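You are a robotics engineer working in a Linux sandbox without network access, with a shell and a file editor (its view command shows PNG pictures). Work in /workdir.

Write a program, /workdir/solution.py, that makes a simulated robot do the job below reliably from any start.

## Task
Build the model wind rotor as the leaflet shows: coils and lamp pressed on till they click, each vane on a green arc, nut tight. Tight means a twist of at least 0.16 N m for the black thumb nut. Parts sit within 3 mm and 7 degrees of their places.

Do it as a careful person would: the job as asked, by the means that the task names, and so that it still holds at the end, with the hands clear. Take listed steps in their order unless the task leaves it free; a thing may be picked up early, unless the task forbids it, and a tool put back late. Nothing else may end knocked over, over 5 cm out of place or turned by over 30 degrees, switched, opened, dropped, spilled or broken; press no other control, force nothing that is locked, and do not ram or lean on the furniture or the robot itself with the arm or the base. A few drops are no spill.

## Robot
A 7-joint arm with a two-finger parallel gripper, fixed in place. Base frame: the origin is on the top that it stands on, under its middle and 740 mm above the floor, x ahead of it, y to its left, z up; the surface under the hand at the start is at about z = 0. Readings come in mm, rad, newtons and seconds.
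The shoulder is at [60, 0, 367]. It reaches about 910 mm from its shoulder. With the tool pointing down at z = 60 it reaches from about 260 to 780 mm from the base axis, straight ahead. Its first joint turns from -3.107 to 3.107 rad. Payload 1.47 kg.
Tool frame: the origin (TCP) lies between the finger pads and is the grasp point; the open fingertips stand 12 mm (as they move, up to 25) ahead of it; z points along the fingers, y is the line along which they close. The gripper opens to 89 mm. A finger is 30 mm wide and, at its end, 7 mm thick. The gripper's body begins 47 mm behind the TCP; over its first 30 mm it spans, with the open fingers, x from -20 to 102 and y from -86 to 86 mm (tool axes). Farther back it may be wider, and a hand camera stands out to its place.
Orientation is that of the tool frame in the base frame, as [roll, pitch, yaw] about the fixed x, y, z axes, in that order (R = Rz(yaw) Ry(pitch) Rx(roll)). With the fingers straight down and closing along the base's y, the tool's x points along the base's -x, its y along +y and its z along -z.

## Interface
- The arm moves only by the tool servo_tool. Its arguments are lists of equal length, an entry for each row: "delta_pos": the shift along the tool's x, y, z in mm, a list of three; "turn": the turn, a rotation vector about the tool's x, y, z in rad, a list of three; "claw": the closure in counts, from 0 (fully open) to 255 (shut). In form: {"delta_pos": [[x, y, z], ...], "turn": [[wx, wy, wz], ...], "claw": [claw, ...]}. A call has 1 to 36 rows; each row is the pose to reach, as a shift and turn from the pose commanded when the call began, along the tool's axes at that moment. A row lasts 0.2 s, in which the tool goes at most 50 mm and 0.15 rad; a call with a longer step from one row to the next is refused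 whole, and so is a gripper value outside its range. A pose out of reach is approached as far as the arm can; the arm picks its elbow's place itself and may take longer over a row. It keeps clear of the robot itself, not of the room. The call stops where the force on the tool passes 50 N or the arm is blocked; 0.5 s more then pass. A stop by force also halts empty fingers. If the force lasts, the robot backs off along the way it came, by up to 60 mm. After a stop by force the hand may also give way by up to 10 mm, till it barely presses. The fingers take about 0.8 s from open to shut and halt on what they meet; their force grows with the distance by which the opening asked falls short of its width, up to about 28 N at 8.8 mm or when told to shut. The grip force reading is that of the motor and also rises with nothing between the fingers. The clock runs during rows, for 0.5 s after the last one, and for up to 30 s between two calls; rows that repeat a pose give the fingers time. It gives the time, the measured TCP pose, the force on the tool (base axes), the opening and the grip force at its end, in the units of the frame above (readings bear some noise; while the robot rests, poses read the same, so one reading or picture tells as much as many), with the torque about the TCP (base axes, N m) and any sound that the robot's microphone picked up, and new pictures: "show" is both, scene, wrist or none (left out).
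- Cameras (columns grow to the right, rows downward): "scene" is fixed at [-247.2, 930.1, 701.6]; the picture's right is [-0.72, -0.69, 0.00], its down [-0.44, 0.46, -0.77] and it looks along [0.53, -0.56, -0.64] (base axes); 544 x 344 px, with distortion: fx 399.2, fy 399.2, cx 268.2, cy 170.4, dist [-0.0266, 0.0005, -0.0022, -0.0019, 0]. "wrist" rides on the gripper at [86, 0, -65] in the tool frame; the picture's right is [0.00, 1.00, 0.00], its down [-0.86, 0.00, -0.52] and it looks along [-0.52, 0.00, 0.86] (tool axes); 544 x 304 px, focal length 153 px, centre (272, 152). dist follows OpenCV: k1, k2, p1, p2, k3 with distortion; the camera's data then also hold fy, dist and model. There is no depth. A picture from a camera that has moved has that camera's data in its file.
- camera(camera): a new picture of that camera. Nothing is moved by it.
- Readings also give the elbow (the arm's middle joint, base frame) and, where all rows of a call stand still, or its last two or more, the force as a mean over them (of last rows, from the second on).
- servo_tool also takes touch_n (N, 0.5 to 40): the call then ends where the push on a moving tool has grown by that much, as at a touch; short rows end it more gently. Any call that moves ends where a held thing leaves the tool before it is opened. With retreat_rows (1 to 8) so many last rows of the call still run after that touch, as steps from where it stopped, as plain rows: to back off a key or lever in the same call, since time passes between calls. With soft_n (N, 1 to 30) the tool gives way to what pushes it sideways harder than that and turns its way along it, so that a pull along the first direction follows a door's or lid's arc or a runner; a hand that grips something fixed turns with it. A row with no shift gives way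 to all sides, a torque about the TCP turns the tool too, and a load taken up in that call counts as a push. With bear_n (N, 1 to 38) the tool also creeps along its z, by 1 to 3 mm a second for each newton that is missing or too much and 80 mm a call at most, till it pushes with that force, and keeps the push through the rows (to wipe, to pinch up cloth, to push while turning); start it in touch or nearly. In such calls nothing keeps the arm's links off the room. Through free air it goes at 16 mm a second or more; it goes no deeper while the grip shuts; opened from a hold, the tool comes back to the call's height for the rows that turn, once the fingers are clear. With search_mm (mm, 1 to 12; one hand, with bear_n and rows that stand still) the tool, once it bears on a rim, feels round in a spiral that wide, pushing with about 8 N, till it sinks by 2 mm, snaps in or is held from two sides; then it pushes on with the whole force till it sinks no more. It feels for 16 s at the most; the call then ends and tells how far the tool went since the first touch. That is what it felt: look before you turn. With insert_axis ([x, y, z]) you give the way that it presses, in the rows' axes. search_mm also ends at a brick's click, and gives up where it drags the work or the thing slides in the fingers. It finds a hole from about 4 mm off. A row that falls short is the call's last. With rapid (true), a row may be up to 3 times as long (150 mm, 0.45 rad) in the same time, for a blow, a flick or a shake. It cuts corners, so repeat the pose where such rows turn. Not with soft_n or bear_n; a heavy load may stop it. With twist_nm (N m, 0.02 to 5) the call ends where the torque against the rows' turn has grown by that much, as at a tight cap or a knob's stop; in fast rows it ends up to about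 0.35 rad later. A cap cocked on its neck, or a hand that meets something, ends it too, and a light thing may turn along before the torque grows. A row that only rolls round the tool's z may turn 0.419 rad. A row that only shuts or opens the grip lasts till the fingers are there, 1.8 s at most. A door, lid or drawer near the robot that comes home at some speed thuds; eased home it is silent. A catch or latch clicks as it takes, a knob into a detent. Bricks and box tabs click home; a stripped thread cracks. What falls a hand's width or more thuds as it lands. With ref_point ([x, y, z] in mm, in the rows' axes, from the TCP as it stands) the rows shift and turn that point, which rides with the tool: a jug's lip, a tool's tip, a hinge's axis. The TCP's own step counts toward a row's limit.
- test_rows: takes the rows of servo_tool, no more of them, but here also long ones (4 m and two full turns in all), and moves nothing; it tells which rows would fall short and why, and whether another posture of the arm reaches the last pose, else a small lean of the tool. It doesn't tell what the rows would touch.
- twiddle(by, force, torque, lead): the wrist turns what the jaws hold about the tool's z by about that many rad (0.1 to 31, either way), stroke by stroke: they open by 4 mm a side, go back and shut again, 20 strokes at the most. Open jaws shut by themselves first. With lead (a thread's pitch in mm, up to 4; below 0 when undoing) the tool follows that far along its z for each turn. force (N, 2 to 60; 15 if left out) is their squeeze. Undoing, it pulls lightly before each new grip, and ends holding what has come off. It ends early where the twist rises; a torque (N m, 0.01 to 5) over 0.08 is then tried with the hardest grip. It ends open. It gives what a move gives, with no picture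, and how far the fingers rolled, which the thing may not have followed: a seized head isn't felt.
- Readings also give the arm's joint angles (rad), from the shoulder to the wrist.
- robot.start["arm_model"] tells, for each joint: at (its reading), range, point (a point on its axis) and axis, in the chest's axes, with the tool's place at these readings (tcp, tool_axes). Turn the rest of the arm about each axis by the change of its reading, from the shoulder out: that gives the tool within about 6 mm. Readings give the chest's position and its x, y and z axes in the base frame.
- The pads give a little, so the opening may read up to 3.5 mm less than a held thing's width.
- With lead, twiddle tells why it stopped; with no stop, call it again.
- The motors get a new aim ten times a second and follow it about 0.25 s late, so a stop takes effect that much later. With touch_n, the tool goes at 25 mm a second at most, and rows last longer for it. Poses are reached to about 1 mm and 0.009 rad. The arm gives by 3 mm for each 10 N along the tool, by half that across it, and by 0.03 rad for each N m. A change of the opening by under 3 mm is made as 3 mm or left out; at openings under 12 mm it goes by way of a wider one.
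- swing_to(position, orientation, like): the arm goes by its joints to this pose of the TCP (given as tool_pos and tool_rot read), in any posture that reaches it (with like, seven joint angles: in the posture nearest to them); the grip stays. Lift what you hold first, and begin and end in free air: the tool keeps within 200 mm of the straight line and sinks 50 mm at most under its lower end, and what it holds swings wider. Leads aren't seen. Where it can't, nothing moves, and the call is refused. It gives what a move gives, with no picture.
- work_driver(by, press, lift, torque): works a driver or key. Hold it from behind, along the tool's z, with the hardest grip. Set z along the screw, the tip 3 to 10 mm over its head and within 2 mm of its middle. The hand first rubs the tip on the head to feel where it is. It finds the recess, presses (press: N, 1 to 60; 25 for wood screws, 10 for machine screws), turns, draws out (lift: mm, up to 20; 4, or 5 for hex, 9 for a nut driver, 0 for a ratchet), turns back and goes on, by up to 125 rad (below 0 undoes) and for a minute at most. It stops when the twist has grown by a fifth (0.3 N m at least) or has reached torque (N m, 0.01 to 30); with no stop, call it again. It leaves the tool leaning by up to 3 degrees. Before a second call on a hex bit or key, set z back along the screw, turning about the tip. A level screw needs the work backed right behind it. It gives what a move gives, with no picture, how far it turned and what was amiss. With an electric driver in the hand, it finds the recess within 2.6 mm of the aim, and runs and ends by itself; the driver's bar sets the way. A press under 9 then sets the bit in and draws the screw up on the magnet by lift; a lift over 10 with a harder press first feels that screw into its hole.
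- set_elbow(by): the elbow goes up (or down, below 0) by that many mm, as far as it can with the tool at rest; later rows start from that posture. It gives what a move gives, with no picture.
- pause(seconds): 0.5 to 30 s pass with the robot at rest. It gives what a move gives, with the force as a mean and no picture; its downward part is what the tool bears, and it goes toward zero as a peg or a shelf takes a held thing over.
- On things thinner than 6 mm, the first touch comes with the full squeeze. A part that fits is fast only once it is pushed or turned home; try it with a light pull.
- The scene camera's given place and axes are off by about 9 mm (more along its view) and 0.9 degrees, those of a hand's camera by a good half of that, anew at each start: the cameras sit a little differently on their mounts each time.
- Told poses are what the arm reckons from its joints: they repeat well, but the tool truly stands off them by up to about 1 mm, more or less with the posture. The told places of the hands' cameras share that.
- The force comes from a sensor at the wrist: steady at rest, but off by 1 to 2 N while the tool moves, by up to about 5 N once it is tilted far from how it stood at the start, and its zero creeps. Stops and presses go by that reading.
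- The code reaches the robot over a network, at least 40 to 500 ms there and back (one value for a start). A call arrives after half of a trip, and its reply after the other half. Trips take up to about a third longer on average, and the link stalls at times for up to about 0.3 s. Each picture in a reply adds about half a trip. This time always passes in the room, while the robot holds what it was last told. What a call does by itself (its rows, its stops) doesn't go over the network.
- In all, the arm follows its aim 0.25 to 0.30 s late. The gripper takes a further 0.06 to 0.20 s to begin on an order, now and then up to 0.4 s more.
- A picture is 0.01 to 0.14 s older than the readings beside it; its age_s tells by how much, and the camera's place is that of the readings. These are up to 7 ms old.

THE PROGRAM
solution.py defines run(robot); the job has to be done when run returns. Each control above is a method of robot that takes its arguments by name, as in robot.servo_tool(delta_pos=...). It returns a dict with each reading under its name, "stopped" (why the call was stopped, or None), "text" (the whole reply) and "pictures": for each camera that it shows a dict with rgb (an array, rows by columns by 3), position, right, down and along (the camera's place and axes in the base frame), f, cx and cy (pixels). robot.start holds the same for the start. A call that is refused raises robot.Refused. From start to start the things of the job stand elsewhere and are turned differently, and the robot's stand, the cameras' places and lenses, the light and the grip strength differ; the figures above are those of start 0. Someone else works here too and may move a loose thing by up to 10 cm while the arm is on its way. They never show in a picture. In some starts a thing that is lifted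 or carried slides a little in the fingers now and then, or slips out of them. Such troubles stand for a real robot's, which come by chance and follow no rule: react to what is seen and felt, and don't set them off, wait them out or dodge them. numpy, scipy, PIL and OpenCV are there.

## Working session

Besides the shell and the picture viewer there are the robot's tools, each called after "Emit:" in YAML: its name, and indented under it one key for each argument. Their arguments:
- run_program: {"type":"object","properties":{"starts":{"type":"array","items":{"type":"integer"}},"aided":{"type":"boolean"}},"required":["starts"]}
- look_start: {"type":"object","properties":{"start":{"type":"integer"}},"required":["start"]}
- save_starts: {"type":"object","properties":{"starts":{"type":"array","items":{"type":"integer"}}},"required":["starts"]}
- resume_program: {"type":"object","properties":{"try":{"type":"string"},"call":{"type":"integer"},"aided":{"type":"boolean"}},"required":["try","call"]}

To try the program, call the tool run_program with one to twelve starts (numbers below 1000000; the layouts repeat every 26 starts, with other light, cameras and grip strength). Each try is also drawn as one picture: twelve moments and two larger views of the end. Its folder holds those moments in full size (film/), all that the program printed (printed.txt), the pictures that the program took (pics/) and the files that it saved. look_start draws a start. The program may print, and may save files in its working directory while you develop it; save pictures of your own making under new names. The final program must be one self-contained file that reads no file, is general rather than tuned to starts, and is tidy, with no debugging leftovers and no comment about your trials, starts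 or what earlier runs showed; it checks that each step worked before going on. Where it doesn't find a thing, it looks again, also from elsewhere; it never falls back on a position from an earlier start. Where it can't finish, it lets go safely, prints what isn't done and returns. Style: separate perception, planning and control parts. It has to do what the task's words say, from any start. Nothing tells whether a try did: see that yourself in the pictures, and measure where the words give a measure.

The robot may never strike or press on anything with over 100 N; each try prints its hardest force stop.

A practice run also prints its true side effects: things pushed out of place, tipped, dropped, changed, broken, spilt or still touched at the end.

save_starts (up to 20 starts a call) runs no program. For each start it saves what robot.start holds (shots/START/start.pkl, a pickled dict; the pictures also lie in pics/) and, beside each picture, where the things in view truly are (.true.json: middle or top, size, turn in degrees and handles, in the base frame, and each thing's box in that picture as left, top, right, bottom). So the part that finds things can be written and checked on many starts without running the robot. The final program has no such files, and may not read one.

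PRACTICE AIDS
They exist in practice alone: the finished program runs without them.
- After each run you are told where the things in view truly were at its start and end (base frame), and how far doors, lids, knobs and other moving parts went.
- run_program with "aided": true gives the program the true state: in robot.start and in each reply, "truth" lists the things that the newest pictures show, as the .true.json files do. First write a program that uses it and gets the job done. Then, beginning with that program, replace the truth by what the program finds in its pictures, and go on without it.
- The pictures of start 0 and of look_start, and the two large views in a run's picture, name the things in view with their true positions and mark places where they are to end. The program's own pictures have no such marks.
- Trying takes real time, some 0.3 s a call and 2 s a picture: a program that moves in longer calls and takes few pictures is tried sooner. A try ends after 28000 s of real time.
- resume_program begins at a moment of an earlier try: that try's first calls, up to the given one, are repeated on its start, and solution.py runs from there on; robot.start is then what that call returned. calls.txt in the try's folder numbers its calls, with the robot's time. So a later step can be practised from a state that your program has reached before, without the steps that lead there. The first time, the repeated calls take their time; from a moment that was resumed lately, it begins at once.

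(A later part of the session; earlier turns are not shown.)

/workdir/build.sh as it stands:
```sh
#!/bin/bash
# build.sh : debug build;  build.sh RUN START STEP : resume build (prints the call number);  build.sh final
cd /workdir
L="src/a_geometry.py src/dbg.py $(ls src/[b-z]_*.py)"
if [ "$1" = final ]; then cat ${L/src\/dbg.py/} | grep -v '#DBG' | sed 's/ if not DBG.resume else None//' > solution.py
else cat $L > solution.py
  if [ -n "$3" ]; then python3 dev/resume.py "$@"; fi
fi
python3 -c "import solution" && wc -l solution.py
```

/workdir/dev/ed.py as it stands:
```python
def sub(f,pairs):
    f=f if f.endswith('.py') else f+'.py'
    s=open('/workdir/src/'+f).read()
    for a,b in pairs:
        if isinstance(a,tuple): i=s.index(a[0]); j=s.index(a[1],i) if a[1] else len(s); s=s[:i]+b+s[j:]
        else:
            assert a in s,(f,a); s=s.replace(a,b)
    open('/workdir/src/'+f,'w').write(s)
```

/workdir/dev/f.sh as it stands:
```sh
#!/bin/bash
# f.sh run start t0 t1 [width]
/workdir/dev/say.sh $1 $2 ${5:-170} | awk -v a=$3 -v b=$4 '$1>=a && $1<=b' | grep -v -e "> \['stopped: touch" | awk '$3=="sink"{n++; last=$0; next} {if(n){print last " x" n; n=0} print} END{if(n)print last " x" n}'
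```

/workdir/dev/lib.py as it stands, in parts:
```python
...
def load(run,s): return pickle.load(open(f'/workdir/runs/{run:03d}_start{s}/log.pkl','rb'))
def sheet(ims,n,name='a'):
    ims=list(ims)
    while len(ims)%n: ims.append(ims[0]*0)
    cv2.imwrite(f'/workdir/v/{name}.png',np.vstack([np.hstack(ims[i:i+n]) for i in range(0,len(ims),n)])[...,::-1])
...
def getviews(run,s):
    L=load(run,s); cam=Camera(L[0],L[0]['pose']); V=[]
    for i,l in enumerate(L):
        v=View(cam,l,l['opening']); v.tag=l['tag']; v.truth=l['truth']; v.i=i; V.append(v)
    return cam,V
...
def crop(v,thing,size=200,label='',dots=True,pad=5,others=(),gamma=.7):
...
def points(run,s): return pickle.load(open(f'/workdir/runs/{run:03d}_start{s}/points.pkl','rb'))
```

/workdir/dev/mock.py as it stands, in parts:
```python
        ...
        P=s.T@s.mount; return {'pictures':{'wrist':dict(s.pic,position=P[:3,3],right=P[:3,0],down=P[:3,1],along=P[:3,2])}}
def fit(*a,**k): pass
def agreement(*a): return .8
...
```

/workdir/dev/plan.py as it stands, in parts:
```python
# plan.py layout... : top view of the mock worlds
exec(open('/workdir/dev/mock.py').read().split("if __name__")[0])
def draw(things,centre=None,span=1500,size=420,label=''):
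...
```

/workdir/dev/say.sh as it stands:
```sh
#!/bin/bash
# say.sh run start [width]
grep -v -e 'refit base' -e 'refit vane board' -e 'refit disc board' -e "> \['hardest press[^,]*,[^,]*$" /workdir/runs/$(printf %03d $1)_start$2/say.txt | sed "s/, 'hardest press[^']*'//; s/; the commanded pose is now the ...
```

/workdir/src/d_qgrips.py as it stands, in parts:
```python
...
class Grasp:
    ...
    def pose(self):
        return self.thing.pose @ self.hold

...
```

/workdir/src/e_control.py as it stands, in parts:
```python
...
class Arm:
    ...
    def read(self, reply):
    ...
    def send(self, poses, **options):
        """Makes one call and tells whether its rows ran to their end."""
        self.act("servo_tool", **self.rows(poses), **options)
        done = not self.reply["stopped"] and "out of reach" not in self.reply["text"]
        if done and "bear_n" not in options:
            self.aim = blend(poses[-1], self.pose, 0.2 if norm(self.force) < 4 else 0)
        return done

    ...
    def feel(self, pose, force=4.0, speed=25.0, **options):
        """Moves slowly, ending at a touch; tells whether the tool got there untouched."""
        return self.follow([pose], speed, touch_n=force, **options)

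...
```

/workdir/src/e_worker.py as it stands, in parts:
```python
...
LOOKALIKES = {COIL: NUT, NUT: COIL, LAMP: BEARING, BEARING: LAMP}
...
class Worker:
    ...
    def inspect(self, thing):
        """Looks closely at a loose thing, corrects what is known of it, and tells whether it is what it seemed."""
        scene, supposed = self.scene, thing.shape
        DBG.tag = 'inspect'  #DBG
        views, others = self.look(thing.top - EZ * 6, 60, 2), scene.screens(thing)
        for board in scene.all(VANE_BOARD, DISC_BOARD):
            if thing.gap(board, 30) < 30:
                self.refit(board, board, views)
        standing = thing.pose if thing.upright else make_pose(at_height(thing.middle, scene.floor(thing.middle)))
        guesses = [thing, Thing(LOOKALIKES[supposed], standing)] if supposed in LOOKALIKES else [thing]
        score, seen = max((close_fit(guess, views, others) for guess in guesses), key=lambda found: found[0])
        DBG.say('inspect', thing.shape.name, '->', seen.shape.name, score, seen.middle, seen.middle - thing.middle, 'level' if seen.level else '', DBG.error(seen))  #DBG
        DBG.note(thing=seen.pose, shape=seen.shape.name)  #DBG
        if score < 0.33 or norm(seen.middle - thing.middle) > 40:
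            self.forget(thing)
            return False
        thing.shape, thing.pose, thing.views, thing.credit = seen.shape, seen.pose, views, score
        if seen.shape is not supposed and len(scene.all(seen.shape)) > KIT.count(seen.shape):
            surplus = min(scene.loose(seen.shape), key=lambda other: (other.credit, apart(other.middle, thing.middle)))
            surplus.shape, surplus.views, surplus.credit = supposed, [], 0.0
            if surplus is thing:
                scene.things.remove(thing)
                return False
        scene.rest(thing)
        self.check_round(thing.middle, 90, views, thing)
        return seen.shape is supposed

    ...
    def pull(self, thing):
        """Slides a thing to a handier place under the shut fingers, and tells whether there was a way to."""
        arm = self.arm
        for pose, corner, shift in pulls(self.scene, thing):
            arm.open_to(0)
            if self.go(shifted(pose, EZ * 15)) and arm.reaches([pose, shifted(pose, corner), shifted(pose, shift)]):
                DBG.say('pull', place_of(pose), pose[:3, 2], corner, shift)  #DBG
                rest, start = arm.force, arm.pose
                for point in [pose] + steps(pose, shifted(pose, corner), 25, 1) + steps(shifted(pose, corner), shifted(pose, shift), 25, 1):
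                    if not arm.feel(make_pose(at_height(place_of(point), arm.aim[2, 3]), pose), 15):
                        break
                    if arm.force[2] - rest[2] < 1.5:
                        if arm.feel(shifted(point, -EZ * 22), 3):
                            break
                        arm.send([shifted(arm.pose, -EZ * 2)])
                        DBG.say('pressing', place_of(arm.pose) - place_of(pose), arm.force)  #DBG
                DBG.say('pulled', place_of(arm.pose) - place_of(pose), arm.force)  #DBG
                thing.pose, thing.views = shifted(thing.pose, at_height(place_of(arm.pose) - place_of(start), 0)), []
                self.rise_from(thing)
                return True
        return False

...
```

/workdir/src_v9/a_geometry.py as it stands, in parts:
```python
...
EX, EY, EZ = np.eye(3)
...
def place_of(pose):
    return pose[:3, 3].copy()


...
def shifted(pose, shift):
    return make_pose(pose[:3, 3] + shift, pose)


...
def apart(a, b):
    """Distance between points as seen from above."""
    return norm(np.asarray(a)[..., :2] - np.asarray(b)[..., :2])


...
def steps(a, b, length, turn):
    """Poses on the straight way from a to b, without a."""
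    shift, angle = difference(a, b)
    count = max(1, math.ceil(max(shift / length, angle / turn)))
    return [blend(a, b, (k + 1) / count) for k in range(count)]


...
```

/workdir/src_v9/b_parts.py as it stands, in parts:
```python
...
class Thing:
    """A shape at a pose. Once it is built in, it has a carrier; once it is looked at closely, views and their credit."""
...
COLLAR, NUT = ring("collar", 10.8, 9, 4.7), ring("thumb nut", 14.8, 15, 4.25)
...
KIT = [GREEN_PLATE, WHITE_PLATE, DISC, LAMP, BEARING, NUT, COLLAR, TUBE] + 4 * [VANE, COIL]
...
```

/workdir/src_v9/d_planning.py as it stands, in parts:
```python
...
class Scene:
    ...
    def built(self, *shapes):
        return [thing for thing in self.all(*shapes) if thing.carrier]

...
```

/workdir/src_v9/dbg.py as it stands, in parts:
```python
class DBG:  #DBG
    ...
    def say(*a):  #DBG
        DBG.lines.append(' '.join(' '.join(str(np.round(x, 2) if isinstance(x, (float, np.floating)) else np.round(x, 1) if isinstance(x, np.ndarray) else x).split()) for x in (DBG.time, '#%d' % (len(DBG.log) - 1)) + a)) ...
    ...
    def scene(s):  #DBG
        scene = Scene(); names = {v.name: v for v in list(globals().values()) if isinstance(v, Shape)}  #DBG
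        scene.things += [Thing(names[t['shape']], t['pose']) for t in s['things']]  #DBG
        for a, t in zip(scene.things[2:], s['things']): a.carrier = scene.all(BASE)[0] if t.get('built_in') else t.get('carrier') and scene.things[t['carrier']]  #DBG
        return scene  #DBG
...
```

```bash
cd /workdir && cat > /tmp/e.py <<'E'
exec(open('/workdir/dev/ed.py').read())
sub('e_worker',[(('''                rest, start = arm.force, arm.pose''','''                DBG.say('pulled\''''),'''                way = [pose] + steps(pose, shifted(pose, corner), 35, 1) + steps(shifted(pose, corner), shifted(pose, shift), 35, 1)
                rest = arm.force
                arm.bear_down(pose[2, 3] - 22)
                start = arm.pose
                for step in np.diff([place_of(point) for point in way], axis=0):
                    DBG.say('pressing', place_of(arm.pose) - place_of(pose), arm.force)  #DBG
                    pressing = arm.force[2] - rest[2] > 1.2 or arm.bear_down(start[2, 3] - 7.5)
                    if not pressing or step.any() and not arm.feel(shifted(arm.aim, step), 15):
                        break
''')])
sub('e_control',[('''    def search(self, force, radius):''','''    def bear_down(self, lowest):
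        """Lowers the tool, at most to that height, till it presses lightly; tells whether it does."""
        touches = not self.feel(shifted(self.aim, EZ * (lowest - self.aim[2, 3])), 3)
        return touches and self.send([shifted(self.pose, -EZ * 2)])

    def search(self, force, radius):''')])
sub('f_task',[('''        for _ in range(9):
            if self.load and''','''        for _ in range(14):
            if self.load and''')])
E
python3 /tmp/e.py; dev/f.sh 31 133 1290 1520 170 | grep -v -e "no route" -e refit -e track | head -40; dev/f.sh 31 129 1440 1620 170 | grep -v -e refit -e track | head -30
```

```text
1294 #117 load [78, 78, 0, 0] [-1.1 -0.5 -0.5] [-0.3 -0.2 0.2] ERR[0.1 0.1 0.3] yaw 0.5 tilt 0
1298 #117 sink 10.1 False [-0.1 0.3 41.3] [0 -0.4 -1.4] x1
1321 #117 > ['went: [-0.3, 1.0, -0.3]' SANK]
1321 #117 search [-0.4 1.6 -0.6] [-0.6 -0.8 -0.1]
1331 #119 review 0.78 [-0.6 1.1 -0.4] -0.52 ERR[1.1 -1.3 1 ] yaw 0.4 tilt 0
1331 #119 ===== 15 collar
1343 #121 inspect collar -> collar 0.79 [281.1 378.2 10.5] [0.1 -0 -0 ] level ERR[0.1 0.2 -0.5] tilt 0
1347 #122 pre 0.65 ERR[0.1 0.2 -0.5] tilt 0 [1 0.4 0 2.4 -0 0.4 0.5] cost 0.0 0.0
1356 #122 gripped 21.6 [-0.4 0.5 0 ] [0.1 -0.5 -0.3]
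1366 #123 load [55, 55, 0, 0] [0 0 0] [0 0 -0] ERR[0.5 -0.7 0.3] tilt 0
1371 #123 sink -1.5 False [0.3 0.4 22.5] [0 -0.4 -0.4] x1
1377 #123 > ['went: [-0.7, -0.6, -10.5]' SANK]
1377 #123 search [-0.2 -0.8 -0.9] [-0.3 -0.1 -0.4]
1388 #125 review 0.72 [-0.1 -0.2 -1.2] -0.0 ERR[0.7 -0.3 0.5] tilt 0
1388 #125 ===== 16 thumb nut
1398 #127 inspect thumb nut -> coil 0.48 [438.4 196.3 19.6] [2.3 -2.7 12.1]  ERR[68.4 136.3 -11.4] tilt 0
1424 #137 candidates [437 199 8]U 0.60 [437 199 8]U 0.60 [413 70 36] 0.49 [412 79 36] 0.47
1467 #139 inspect thumb nut -> thumb nut 0.42 [436.2 198.1 7.5] [-0.4 -0.6 -0 ] level 
1467 #139 SETBACK a part was not where it had been
1488 #143 inspect thumb nut -> thumb nut 0.42 [435.9 198.1 7.5] [-1.1 -0.4 0 ] level 
1495 #144 pre 0.33  [0.4 0.4 0 2.4 0.8 0.5 0.9] cost 0.33 0.33
1503 #144 gripped 30.4 [-0.3 0.2 -0.1] [-0.4 -0.2 -0.2]
1514 #145 load [11, 11, 0, 0] [0 0 0] [-0 -0 -0] 
1518 #145 sink -8 False [0.6 0.9 -0.2] [0 -0.1 0.1] x1
1449 #164 pre 0.64 ERR[-0.3 0.4 -1 ] yaw -0.7 tilt 90 [0.2 0.4 0 2.2 0.3 1 0.2] cost 0.64 0.61
1456 #164 touched [-0.6 0.1 0.6] [-0.3 0.3 -0.1]
1458 #164 gripped 43.5 [1.3 0.1 1.1] [0 0.3 -0.6]
1471 #165 load [55, 55, 0, 0] [-0 -0 -0] [-0 0 0] ERR[0.9 0.2 0.4] yaw 2.8 tilt 178
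1574 #165 sink -2 False [-0.2 1.3 4.2] [-0.7 0.2 0.2] x34
1574 #165 SETBACK the vane's pins didn't find the holder
1583 #167 load [18, 42, 0, 0] [0 -0.3 -1.7] [-8 -0 0] ERR[0.1 -0.2 -1.3] yaw 1.9 tilt 118
1583 #167 SETBACK there is no way to the vane's place
1593 #169 load [18, 43, 0, 0] [0 -0.3 -1.7] [-8 -0 -0] ERR[-0.8 0.9 -1.2] yaw 1.7 tilt 118
1602 #170 load [59, 59, 0, 0] [-0 -0 -0] [0 0 -0] ERR[0.9 0.9 -1.6] yaw 1.7 tilt 118
1607 #170 sink -8 False [-0.7 -0.7 -1.8] [-0.2 0.5 -1 ] x1
1617 #172 inspect vane -> vane 0.78 [198.8 -461.8 14.7] [-1.2 -1.8 -19.9]  ERR[0.8 0.2 -1.3] yaw -0.3 tilt 90
```

```bash
cd /workdir && cat > /tmp/e.py <<'E'
exec(open('/workdir/dev/ed.py').read())
sub('e_worker',[('''        guesses = [thing, Thing(LOOKALIKES[supposed], standing)] if supposed in LOOKALIKES else [thing]
''','''        other = LOOKALIKES.get(supposed)
        guesses = [thing, Thing(other, standing)] if len(scene.built(other)) < KIT.count(other) else [thing]
'''),('key=lambda other: (other.credit, apart(other.middle, thing.middle)))','key=lambda rival: (rival.credit, apart(rival.middle, thing.middle)))')])
E
python3 /tmp/e.py; cat > /tmp/t22.py <<'E'
exec(open('/workdir/dev/lib.py').read())
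cam,V=getviews(31,133); P=points(31,133); vars(cam).update(P[max(P)]['camera']); L=load(31,133); print(cam.clarity)
t=Thing(NUT,L[139]['thing']); u=Thing(NUT,L[147]['thing'])
sheet([crop(V[i],t,260,str(i),pad=25) for i in (126,127,138,139,142,143)]+[crop(V[i],u,260,str(i),pad=25) for i in (146,147)],4)
E
OMP_NUM_THREADS=1 python3 /tmp/t22.py
```

```text
0.9581810497428922
```

View /workdir/v/a.png

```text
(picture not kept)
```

```bash
cd /workdir && ./build.sh && T=250 OMP_NUM_THREADS=1 timeout 400 python3 dev/mock.py 0 6; grep -E "pull" /tmp/mock0.txt | head
```

```text
2599 solution.py
6 cpu 250 sim 1085 calls 583 pics 138 noroute 1 TIMEOUT | 
0 cpu 250 sim 1026 calls 555 pics 130 noroute 0 TIMEOUT | 
848.0 #109 pull [451.2 727.7 56. ] [ 0.3 0.5 -0.8] [-0. 0. 0.] [-127.9 23.4 0. ]
851.6 #109 pulled [ -0. -0. -29.5] [0. 0. 0.]
865.2 #111 pull [451.2 727.7 56. ] [ 0.3 0.5 -0.8] [-0. 0. 0.] [-127.9 23.4 0. ]
868.8 #111 pulled [ -0. -0. -29.5] [0. 0. 0.]
882.4 #113 pull [451.2 727.7 56. ] [ 0.3 0.5 -0.8] [-0. 0. 0.] [-127.9 23.4 0. ]
886.0 #113 pulled [ -0. -0. -29.5] [0. 0. 0.]
899.6 #115 pull [451.2 727.7 56. ] [ 0.3 0.5 -0.8] [-0. 0. 0.] [-127.9 23.4 0. ]
903.2 #115 pulled [ -0. -0. -29.5] [0. 0. 0.]
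916.8 #117 pull [451.2 727.7 56. ] [ 0.3 0.5 -0.8] [-0. 0. 0.] [-127.9 23.4 0. ]
920.4 #117 pulled [ 0. -0. -29.5] [0. 0. 0.]
```

```bash
cd /workdir && grep -E "=====|pull |SETB" /tmp/mock6.txt | tail -12 | cut -c1-150; uptime; python3 - <<'E'
s=open('/workdir/dev/mock.py').read()
s=s.replace("def fit(*a,**k): pass","Arm.bear_down=lambda s,z: True\ndef fit(*a,**k): pass")
open('/workdir/dev/mock.py','w').write(s)
E
T=250 OMP_NUM_THREADS=1 timeout 400 python3 dev/mock.py 0 6;  grep -E "pull " /tmp/mock[06].txt | head -20
```

```text
920.0 #115 pull [738.9 76.1 52.8] [ 0.3 -0.1 -0.9] [0. 0. 0.] [25. 0.8 0. ]
936.8 #117 pull [738.9 76.1 52.8] [ 0.3 -0.1 -0.9] [0. 0. 0.] [25. 0.8 0. ]
953.6 #119 pull [738.9 76.1 52.8] [ 0.3 -0.1 -0.9] [0. 0. 0.] [25. 0.8 0. ]
970.4 #121 pull [738.9 76.1 52.8] [ 0.3 -0.1 -0.9] [0. 0. 0.] [25. 0.8 0. ]
987.2 #123 pull [738.9 76.1 52.8] [ 0.3 -0.1 -0.9] [0. 0. 0.] [25. 0.8 0. ]
1004.0 #125 pull [738.9 76.1 52.8] [ 0.3 -0.1 -0.9] [0. 0. 0.] [25. 0.8 0. ]
1020.8 #127 pull [738.9 76.1 52.8] [ 0.3 -0.1 -0.9] [0. 0. 0.] [25. 0.8 0. ]
1037.6 #129 pull [738.9 76.1 52.8] [ 0.3 -0.1 -0.9] [0. 0. 0.] [25. 0.8 0. ]
1054.4 #131 pull [738.9 76.1 52.8] [ 0.3 -0.1 -0.9] [0. 0. 0.] [25. 0.8 0. ]
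1060.4 #131 SETBACK the vane didn't get into the hand the right way
1073.8 #135 pull [738.3 80.3 52.8] [ 0.3 0.2 -0.9] [0. 0. 0.] [25. 0.8 0. ]
1084.6 #137 ===== 17 end
 11:09:08 up 1 day,  3:08,  0 users,  load average: 0.13, 0.70, 0.50
6 cpu 72 sim 1086 calls 598 pics 136 noroute 1 The rotor is built. | 
0 cpu 181 sim 1180 calls 657 pics 156 noroute 0 The rotor is built. | 
/tmp/mock0.txt:848.0 #109 pull [451.2 727.7 56. ] [ 0.3 0.5 -0.8] [-0. 0. 0.] [-127.9 23.4 0. ]
/tmp/mock0.txt:864.0 #111 pull [324.8 750.9 56. ] [-0.1 0.6 -0.8] [-0. 0. 0.] [-130. 0.8 0. ]
/tmp/mock0.txt:915.4 #119 pull [192.8 759.1 55.5] [-0.1 0.3 -0.9] [-0. 0. 0.] [-125.8 -32.8 0. ]
/tmp/mock0.txt:965.6 #127 pull [ 63.6 723.6 55.5] [-0.3 0.2 -0.9] [-0. 0. 0.] [ -9. -49.2 0. ]
/tmp/mock0.txt:978.4 #129 pull [ 53.9 671.6 55.5] [-0.3 -0. -0.9] [-0. 0. 0.] [ -9. -49.2 0. ]
/tmp/mock6.txt:836.0 #105 pull [738.9 76.1 52.8] [ 0.3 -0.1 -0.9] [0. 0. 0.] [25. 0.8 0. ]
```

Emit:
run_program:
  starts: [155,156,164,136,137,139,140,141]
  aided: true

```text
start 155: the program ran to its end; ended at 2578 s after 1547 calls; force stops 0; side effects: none; picture: runs/032_start155/film.png
truly, at the start (base frame, mm): rotor base middle [266.0, -157.0, 92.0], turned -93.0 degrees; brass bearing middle [264.0, 314.0, 17.0], turned -21.0 degrees; black magnet disc middle [282.0, -505.0, 20.0], turned -89.0 degrees; white rotor plate middle [204.0, -383.0, 15.0], turned -89.0 degrees; green rotor plate middle [356.0, -381.0, 15.0], turned -89.0 degrees; spacer tube middle [371.0, -538.0, 41.0], turned 27.0 degrees; red collar middle [265.0, 225.0, 11.0], turned -90.0 degrees; rotor vane middle [426.0, 224.0, 29.0], turned 90.0 degrees; rotor vane middle [275.0, 98.0, 16.0], turned -72.0 degrees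; rotor vane middle [387.0, 311.0, 19.0], turned -41.0 degrees; rotor vane middle [478.0, 192.0, 15.0], turned 157.0 degrees; copper coil middle [218.0, 306.0, 15.0], turned -46.0 degrees; copper coil middle [140.0, 279.0, 9.0], turned 167.0 degrees; copper coil middle [187.0, 166.0, 15.0], turned -51.0 degrees; copper coil middle [199.0, 40.0, 9.0], turned 3.0 degrees; yellow signal lamp middle [433.0, 196.0, 16.0], turned 30.0 degrees
truly, at the end (base frame, mm): rotor base middle [265.0, -153.0, 92.0], turned -90.0 degrees; white rotor plate middle [264.0, -152.0, 60.0], turned -122.0 degrees; green rotor plate middle [265.0, -152.0, 151.0], turned -121.0 degrees; rotor vane middle [245.0, -194.0, 100.0], turned -122.0 degrees; rotor vane middle [306.0, -172.0, 100.0], turned 150.0 degrees; rotor vane middle [223.0, -132.0, 100.0], turned 149.0 degrees; rotor vane middle [285.0, -110.0, 100.0], turned 59.0 degrees; yellow signal lamp middle [209.0, -232.0, 39.0], turned -97.0 degrees; black thumb nut middle [265.0, -153.0, 178.0], turned -15.0 degrees; disc board middle [280.0, -437.0, 13.0], turned -89.0 degrees; leaflet middle [587.0, -42.0, 133.0], turned -90.0 degrees
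The rotor is built.

start 156: the program crashed; ended at 2438 s after 1559 calls; force stops 0; side effects: none; picture: runs/032_start156/film.png
truly, at the start (base frame, mm): rotor base middle [327.0, 267.0, 92.0], turned -4.0 degrees; brass bearing middle [262.0, 701.0, 17.0], turned 134.0 degrees; black magnet disc middle [305.0, -91.0, 20.0], turned -87.0 degrees; white rotor plate middle [223.0, 28.0, 15.0], turned -87.0 degrees; green rotor plate middle [375.0, 35.0, 15.0], turned -87.0 degrees; spacer tube middle [398.0, -136.0, 41.0], turned 166.0 degrees; red collar middle [268.0, 659.0, 11.0], turned 167.0 degrees; rotor vane middle [329.0, 715.0, 18.0], turned 74.0 degrees; rotor vane middle [394.0, 447.0, 18.0], turned 27.0 degrees; rotor vane middle [477.0, 725.0, 15.0], turned -91.0 degrees; rotor vane middle [435.0, 601.0, 18.0], turned -94.0 degrees; copper coil middle [91.0, 649.0, 9.0], turned 85.0 degrees; copper coil middle [214.0, 672.0, 15.0], turned 37.0 degrees; copper coil middle [183.0, 566.0, 15.0], turned 12.0 degrees; copper coil middle [200.0, 505.0, 15.0], turned 90.0 degrees; yellow signal lamp middle [286.0, 479.0, 16.0], turned 86.0 degrees
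truly, at the end (base frame, mm): rotor base middle [329.0, 264.0, 92.0], turned -5.0 degrees; white rotor plate middle [330.0, 264.0, 60.0], turned -50.0 degrees; green rotor plate middle [375.0, 35.0, 15.0], turned -87.0 degrees; red collar middle [65.0, 500.0, 5.0], turned -151.0 degrees; rotor vane middle [296.0, 296.0, 100.0], turned 132.0 degrees; rotor vane middle [209.0, 741.0, 13.0], turned -89.0 degrees; rotor vane middle [362.0, 297.0, 100.0], turned -139.0 degrees; black thumb nut middle [298.0, 567.0, 14.0], turned -99.0 degrees; vane board middle [314.0, 599.0, 7.0], turned -89.0 degrees; yellow towel middle [103.0, 1012.0, 22.0], its own corners [[128.0, 982.0, 1.0], [179.0, 1088.0, 1.0], [36.0, 1051.0, 1.0], [115.0, 941.0, 2.0]], 26% lying open
~~~~~~~~~~~~~~~~^^^^^^^^^^^^^^^^^^^^^^^^^^^^^
  File "solution.py", line 2476, in stack
    part, scene = self.install(shape, goal), self.scene
                  ~~~~~~~~~~~~^^^^^^^^^^^^^
  File "solution.py", line 2436, in install
    self.fetch(shape, goal)
    ~~~~~~~~~~^^^^^^^^^^^^^
  File "solution.py", line 2360, in fetch
    self.get_at(shape, goal)
    ~~~~~~~~~~~^^^^^^^^^^^^^
  File "solution.py", line 2376, in get_at
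    if all(looks) and not (looks and picked() or self.make_room(self.scene.loose(shape))):
                                                 ~~~~~~~~~~~~~~^^^^^^^^^^^^^^^^^^^^^^^^^
  File "solution.py", line 2388, in make_room
    or any(self.pull(thing) for thing in sorted(low, key=lambda thing: remoteness(thing.middle))))
       ~~~^^^^^^^^^^^^^^^^^^^^^^^^^^^^^^^^^^^^^^^^^^^^^^^^^^^^^^^^^^^^^^^^^^^^^^^^^^^^^^^^^^^^^^^
  File "solution.py", line 2388, in <genexpr>
    or any(self.pull(thing) for thing in sorted(low, key=lambda thing: remoteness(thing.middle))))
           ~~~~~~~~~^^^^^^^
  File "solution.py", line 2178, in pull
    if self.go(shifted(pose, EZ * 15)) and arm.reaches([pose, shifted(pose, corner), shifted(pose, shift)]):
       ~~~~~~~^^^^^^^^^^^^^^^^^^^^^^^^
  File "solution.py", line 1827, in go
    if not all(arm.cross(leg) for leg in legs) or not arm.reaches([corner, goal]):
           ~~~^^^^^^^^^^^^^^^^^^^^^^^^^^^^^^^^
  File "solution.py", line 1827, in <genexpr>
    if not all(arm.cross(leg) for leg in legs) or not arm.reaches([corner, goal]):
               ~~~~~~~~~^^^^^
  File "solution.py", line 1761, in cross
    self.swing(piece[-1], posture(piece[-1]))
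    ~~~~~~~~~~^^^^^^^^^^^^^^^^^^^^^^^^^^^^^^^
  File "solution.py", line 1751, in swing
    self.act("swing_to", position=place_of(pose).tolist(), orientation=angles.tolist(), like=joints.tolist())
    ~~~~~~~~^^^^^^^^^^^^^^^^^^^^^^^^^^^^^^^^^^^^^^^^^^^^^^^^^^^^^^^^^^^^^^^^^^^^^^^^^^^^^^^^^^^^^^^^^^^^^^^^^
  File "solution.py", line 1681, in act
    self.read(getattr(self.robot, control)(**arguments))
    ~~~~~~~~~^^^^^^^^^^^^^^^^^^^^^^^^^^^^^^^^^^^^^^^^^^^
  File "solution.py", line 1672, in read
    DBG.reply(reply)  #DBG
    ~~~~~~~~~^^^^^^^
  File "solution.py", line 197, in reply
    if DBG.time > 3200 or DBG.points and DBG.time > DBG.points[list(DBG.points)[-1]]['time'] + 900: raise RuntimeError('CAP')  #DBG
                                                                                                    ^^^^^^^^^^^^^^^^^^^^^^^^^
RuntimeError: CAP

start 164: the program ran to its end; ended at 2353 s after 1295 calls; force stops 0; side effects: none; picture: runs/032_start164/film.png
truly, at the start (base frame, mm): rotor base middle [261.0, -327.0, 92.0], turned 54.0 degrees; brass bearing middle [704.0, -280.0, 17.0], turned -145.0 degrees; black magnet disc middle [-112.0, -297.0, 20.0], turned -178.0 degrees; white rotor plate middle [8.0, -216.0, 15.0], turned -178.0 degrees; green rotor plate middle [14.0, -368.0, 15.0], turned -178.0 degrees; spacer tube middle [-153.0, -424.0, 41.0], turned 44.0 degrees; red collar middle [625.0, -265.0, 11.0], turned -180.0 degrees; rotor vane middle [742.0, -376.0, 18.0], turned 98.0 degrees; rotor vane middle [428.0, -430.0, 16.0], turned 89.0 degrees; rotor vane middle [714.0, -490.0, 15.0], turned 76.0 degrees; rotor vane middle [480.0, -432.0, 28.0], turned -23.0 degrees; copper coil middle [605.0, -69.0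, 9.0], turned -26.0 degrees; copper coil middle [708.0, -196.0, 15.0], turned 108.0 degrees; copper coil middle [530.0, -84.0, 9.0], turned -65.0 degrees; copper coil middle [478.0, -88.0, 9.0], turned -154.0 degrees; yellow signal lamp middle [479.0, -249.0, 16.0], turned 159.0 degrees
truly, at the end (base frame, mm): rotor base middle [261.0, -327.0, 92.0], turned 55.0 degrees; white rotor plate middle [260.0, -327.0, 60.0], turned -156.0 degrees; green rotor plate middle [261.0, -327.0, 151.0], turned -156.0 degrees; red collar middle [261.0, -327.0, 165.0], turned 155.0 degrees; rotor vane middle [301.0, -303.0, 100.0], turned -157.0 degrees; rotor vane middle [237.0, -287.0, 100.0], turned 114.0 degrees; rotor vane middle [284.0, -367.0, 100.0], turned 114.0 degrees; copper coil middle [297.0, -321.0, 31.0], turned -63.0 degrees; yellow signal lamp middle [352.0, -294.0, 39.0], turned 142.0 degrees; black thumb nut middle [261.0, -327.0, 178.0], turned 127.0 degrees; vane board middle [599.0, -316.0, 7.0], turned -179.0 degrees
The rotor is built.

start 136: the program ran to its end; ended at 1834 s after 1320 calls; force stops 0; side effects: none; picture: runs/032_start136/film.png
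truly, at the start (base frame, mm): rotor base middle [401.0, -28.0, 92.0], turned -18.0 degrees; brass bearing middle [672.0, 297.0, 17.0], turned -135.0 degrees; black magnet disc middle [152.0, -285.0, 20.0], turned -129.0 degrees; white rotor plate middle [172.0, -142.0, 15.0], turned -129.0 degrees; green rotor plate middle [289.0, -239.0, 15.0], turned -129.0 degrees; spacer tube middle [226.0, -368.0, 41.0], turned -129.0 degrees; red collar middle [629.0, 254.0, 11.0], turned -135.0 degrees; rotor vane middle [717.0, 55.0, 13.0], turned -33.0 degrees; rotor vane middle [571.0, 214.0, 16.0], turned -17.0 degrees; rotor vane middle [835.0, 187.0, 19.0], turned -114.0 degrees; rotor vane middle [663.0, 168.0, 16.0], turned -131.0 degrees; copper coil middle [480.0, 402.0, 9.0], turned 33.0 degrees; copper coil middle [517.0, 348.0, 9.0], turned 147.0 degrees; copper coil middle [477.0, 302.0, 9.0], turned 6.0 degrees; copper coil middle [494.0, 235.0, 15.0], turned 147.0 degrees; yellow signal lamp middle [598.0, 164.0, 17.0], turned -85.0 degrees
truly, at the end (base frame, mm): rotor base middle [401.0, -28.0, 92.0], turned -18.0 degrees; white rotor plate middle [402.0, -28.0, 60.0], turned -96.0 degrees; green rotor plate middle [401.0, -28.0, 151.0], turned -95.0 degrees; spacer tube middle [401.0, -28.0, 106.0], turned -72.0 degrees; red collar middle [401.0, -28.0, 165.0], turned 159.0 degrees; rotor vane middle [355.0, -28.0, 100.0], turned 175.0 degrees; rotor vane middle [401.0, 19.0, 100.0], turned -95.0 degrees; rotor vane middle [448.0, -28.0, 100.0], turned -6.0 degrees; rotor vane middle [402.0, -74.0, 100.0], turned -96.0 degrees; yellow signal lamp middle [460.0, -105.0, 39.0], turned 18.0 degrees; black thumb nut middle [401.0, -28.0, 178.0],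 turned -171.0 degrees; disc board middle [196.0, -233.0, 13.0], turned -129.0 degrees; leaflet middle [618.0, -209.0, 133.0], turned -135.0 degrees
The rotor is built.

start 137: the program ran to its end; ended at 1809 s after 1074 calls; force stops 0; side effects: none; picture: runs/032_start137/film.png
truly, at the start (base frame, mm): rotor base middle [300.0, 86.0, 92.0], turned -109.0 degrees; brass bearing middle [265.0, 485.0, 17.0], turned -90.0 degrees; black magnet disc middle [273.0, -286.0, 20.0], turned -96.0 degrees; white rotor plate middle [212.0, -155.0, 15.0], turned -96.0 degrees; green rotor plate middle [363.0, -172.0, 15.0], turned -96.0 degrees; spacer tube middle [396.0, -353.0, 41.0], turned 158.0 degrees; red collar middle [265.0, 425.0, 11.0], turned -90.0 degrees; rotor vane middle [318.0, 508.0, 18.0], turned -58.0 degrees; rotor vane middle [411.0, 268.0, 13.0], turned 85.0 degrees; rotor vane middle [472.0, 533.0, 15.0], turned 53.0 degrees; rotor vane middle [274.0, 244.0, 15.0], turned -124.0 degrees; copper coil middle [209.0, 496.0, 15.0], turned 144.0 degrees; copper coil middle [121.0, 535.0, 9.0], turned 148.0 degrees; copper coil middle [200.0, 365.0, 15.0], turned 90.0 degrees; copper coil middle [67.0, 365.0, 9.0], turned -69.0 degrees; yellow signal lamp middle [441.0, 105.0, 10.0], turned 43.0 degrees
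truly, at the end (base frame, mm): rotor base middle [292.0, 83.0, 92.0], turned -108.0 degrees; white rotor plate middle [293.0, 83.0, 60.0], turned -80.0 degrees; green rotor plate middle [293.0, 83.0, 151.0], turned -80.0 degrees; red collar middle [293.0, 83.0, 165.0], turned -133.0 degrees; rotor vane middle [337.0, 96.0, 100.0], turned 10.0 degrees; rotor vane middle [280.0, 127.0, 100.0], turned -80.0 degrees; rotor vane middle [249.0, 70.0, 100.0], turned 10.0 degrees; yellow signal lamp middle [216.0, 23.0, 39.0], turned -18.0 degrees; black thumb nut middle [292.0, 83.0, 178.0], turned -40.0 degrees; leaflet middle [585.0, 90.0, 133.0], turned -90.0 degrees; vane board middle [316.0, 396.0, 7.0], turned -90.0 degrees
The rotor is built.

start 139: the program ran to its end; ended at 1610 s after 1020 calls; force stops 1, the hardest at 57 N; side effects: none; picture: runs/032_start139/film.png
truly, at the start (base frame, mm): rotor base middle [346.0, 57.0, 92.0], turned 48.0 degrees; brass bearing middle [265.0, 485.0, 17.0], turned -90.0 degrees; black magnet disc middle [284.0, -313.0, 20.0], turned -86.0 degrees; white rotor plate middle [199.0, -195.0, 15.0], turned -86.0 degrees; green rotor plate middle [351.0, -185.0, 15.0], turned -86.0 degrees; spacer tube middle [409.0, -321.0, 41.0], turned 45.0 degrees; red collar middle [265.0, 425.0, 11.0], turned -90.0 degrees; rotor vane middle [462.0, 524.0, 15.0], turned 71.0 degrees; rotor vane middle [316.0, 381.0, 16.0], turned -64.0 degrees; rotor vane middle [359.0, 514.0, 18.0], turned 67.0 degrees; rotor vane middle [343.0, 275.0, 18.0], turned 106.0 degrees; copper coil middle [125.0, 414.0, 9.0], turned 73.0 degrees; copper coil middle [118.0, 518.0, 9.0], turned -179.0 degrees; copper coil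 middle [67.0, 305.0, 9.0], turned 11.0 degrees; copper coil middle [180.0, 372.0, 15.0], turned -83.0 degrees; yellow signal lamp middle [238.0, 232.0, 10.0], turned 34.0 degrees
truly, at the end (base frame, mm): rotor base middle [345.0, 58.0, 92.0], turned 48.0 degrees; white rotor plate middle [346.0, 58.0, 60.0], turned 16.0 degrees; green rotor plate middle [346.0, 58.0, 151.0], turned -165.0 degrees; rotor vane middle [303.0, 41.0, 100.0], turned 16.0 degrees; rotor vane middle [389.0, 75.0, 100.0], turned 16.0 degrees; rotor vane middle [328.0, 101.0, 100.0], turned -75.0 degrees; rotor vane middle [363.0, 15.0, 100.0], turned 105.0 degrees; yellow signal lamp middle [440.0, 81.0, 39.0], turned 69.0 degrees; black thumb nut middle [345.0, 58.0, 178.0], turned -86.0 degrees; leaflet middle [592.0, 85.0, 133.0], turned -90.0 degrees; disc board middle [279.0, -245.0, 13.0], turned -86.0 degrees
The rotor is built.

start 140: the program ran to its end; ended at 2195 s after 1224 calls; force stops 0; side effects: none; picture: runs/032_start140/film.png
truly, at the start (base frame, mm): rotor base middle [273.0, 132.0, 92.0], turned -86.0 degrees; brass bearing middle [274.0, 559.0, 17.0], turned -16.0 degrees; black magnet disc middle [287.0, -227.0, 20.0], turned -89.0 degrees; white rotor plate middle [209.0, -105.0, 15.0], turned -89.0 degrees; green rotor plate middle [361.0, -103.0, 15.0], turned -89.0 degrees; spacer tube middle [427.0, -250.0, 41.0], turned 142.0 degrees; red collar middle [263.0, 496.0, 11.0], turned 166.0 degrees; rotor vane middle [393.0, 601.0, 17.0], turned 32.0 degrees; rotor vane middle [422.0, 336.0, 18.0], turned 90.0 degrees; rotor vane middle [374.0, 433.0, 20.0], turned -150.0 degrees; rotor vane middle [353.0, 299.0, 15.0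], turned -108.0 degrees; copper coil middle [227.0, 559.0, 15.0], turned -2.0 degrees; copper coil middle [96.0, 476.0, 9.0], turned -55.0 degrees; copper coil middle [204.0, 405.0, 15.0], turned -91.0 degrees; copper coil middle [62.0, 343.0, 9.0], turned -55.0 degrees; yellow signal lamp middle [235.0, 266.0, 10.0], turned -118.0 degrees
truly, at the end (base frame, mm): rotor base middle [273.0, 132.0, 92.0], turned -86.0 degrees; white rotor plate middle [274.0, 131.0, 60.0], turned -75.0 degrees; green rotor plate middle [274.0, 132.0, 151.0], turned 14.0 degrees; red collar middle [273.0, 132.0, 165.0], turned 61.0 degrees; rotor vane middle [317.0, 148.0, 100.0], turned 14.0 degrees; rotor vane middle [230.0, 115.0, 100.0], turned 15.0 degrees; rotor vane middle [257.0, 175.0, 100.0], turned -75.0 degrees; copper coil middle [245.0, 157.0, 31.0], turned -168.0 degrees; yellow signal lamp middle [223.0, 49.0, 39.0], turned -52.0 degrees; black thumb nut middle [273.0, 132.0, 178.0], turned 133.0 degrees; leaflet middle [585.0, 140.0, 133.0], turned -90.0 degrees; disc board middle [286.0, -159.0, 13.0], turned -89.0 degrees; vane board middle [315.0, 448.0, 7.0], turned -90.0 degrees
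The rotor is built.

start 141: the program ran to its end; ended at 1797 s after 1047 calls; force stops 0; side effects: none; picture: runs/032_start141/film.png
truly, at the start (base frame, mm): rotor base middle [313.0, -180.0, 92.0], turned -153.0 degrees; brass bearing middle [530.0, 155.0, 17.0], turned -135.0 degrees; black magnet disc middle [17.0, -417.0, 20.0], turned -130.0 degrees; white rotor plate middle [38.0, -274.0, 15.0], turned -130.0 degrees; green rotor plate middle [154.0, -371.0, 15.0], turned -130.0 degrees; spacer tube middle [98.0, -488.0, 41.0], turned -27.0 degrees; red collar middle [488.0, 113.0, 11.0], turned -135.0 degrees; rotor vane middle [597.0, -83.0, 15.0], turned 150.0 degrees; rotor vane middle [413.0, 7.0, 18.0], turned 103.0 degrees; rotor vane middle [665.0, 119.0, 15.0], turned -93.0 degrees; rotor vane middle [496.0, -149.0, 17.0], turned 155.0 degrees; copper coil middle [418.0, 101.0, 15.0], turned 159.0 degrees; copper coil middle [394.0, 245.0, 9.0], turned 34.0 degrees; copper coil middle [341.0, 86.0, 15.0], turned -21.0 degrees; copper coil middle [319.0, 25.0, 9.0], turned -157.0 degrees; yellow signal lamp middle [420.0, -75.0, 10.0], turned -143.0 degrees
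truly, at the end (base frame, mm): rotor base middle [312.0, -180.0, 92.0], turned -153.0 degrees; black magnet disc middle [312.0, -180.0, 57.0], turned -33.0 degrees; white rotor plate middle [312.0, -180.0, 60.0], turned -34.0 degrees; green rotor plate middle [312.0, -180.0, 151.0], turned -123.0 degrees; spacer tube middle [312.0, -180.0, 106.0], turned 35.0 degrees; red collar middle [312.0, -180.0, 165.0], turned 105.0 degrees; rotor vane middle [271.0, -158.0, 100.0], turned 147.0 degrees; rotor vane middle [291.0, -220.0, 100.0], turned -123.0 degrees; rotor vane middle [333.0, -139.0, 100.0], turned 57.0 degrees; yellow signal lamp middle [216.0, -168.0, 39.0], turned -41.0 degrees; black thumb nut middle [312.0, -180.0, 178.0], turned 154.0 degrees; leaflet middle [477.0, -350.0, 133.0], turned -135.0 degrees; disc board middle [60.0, -365.0, 13.0], turned -130.0 degrees
The rotor is built.
```

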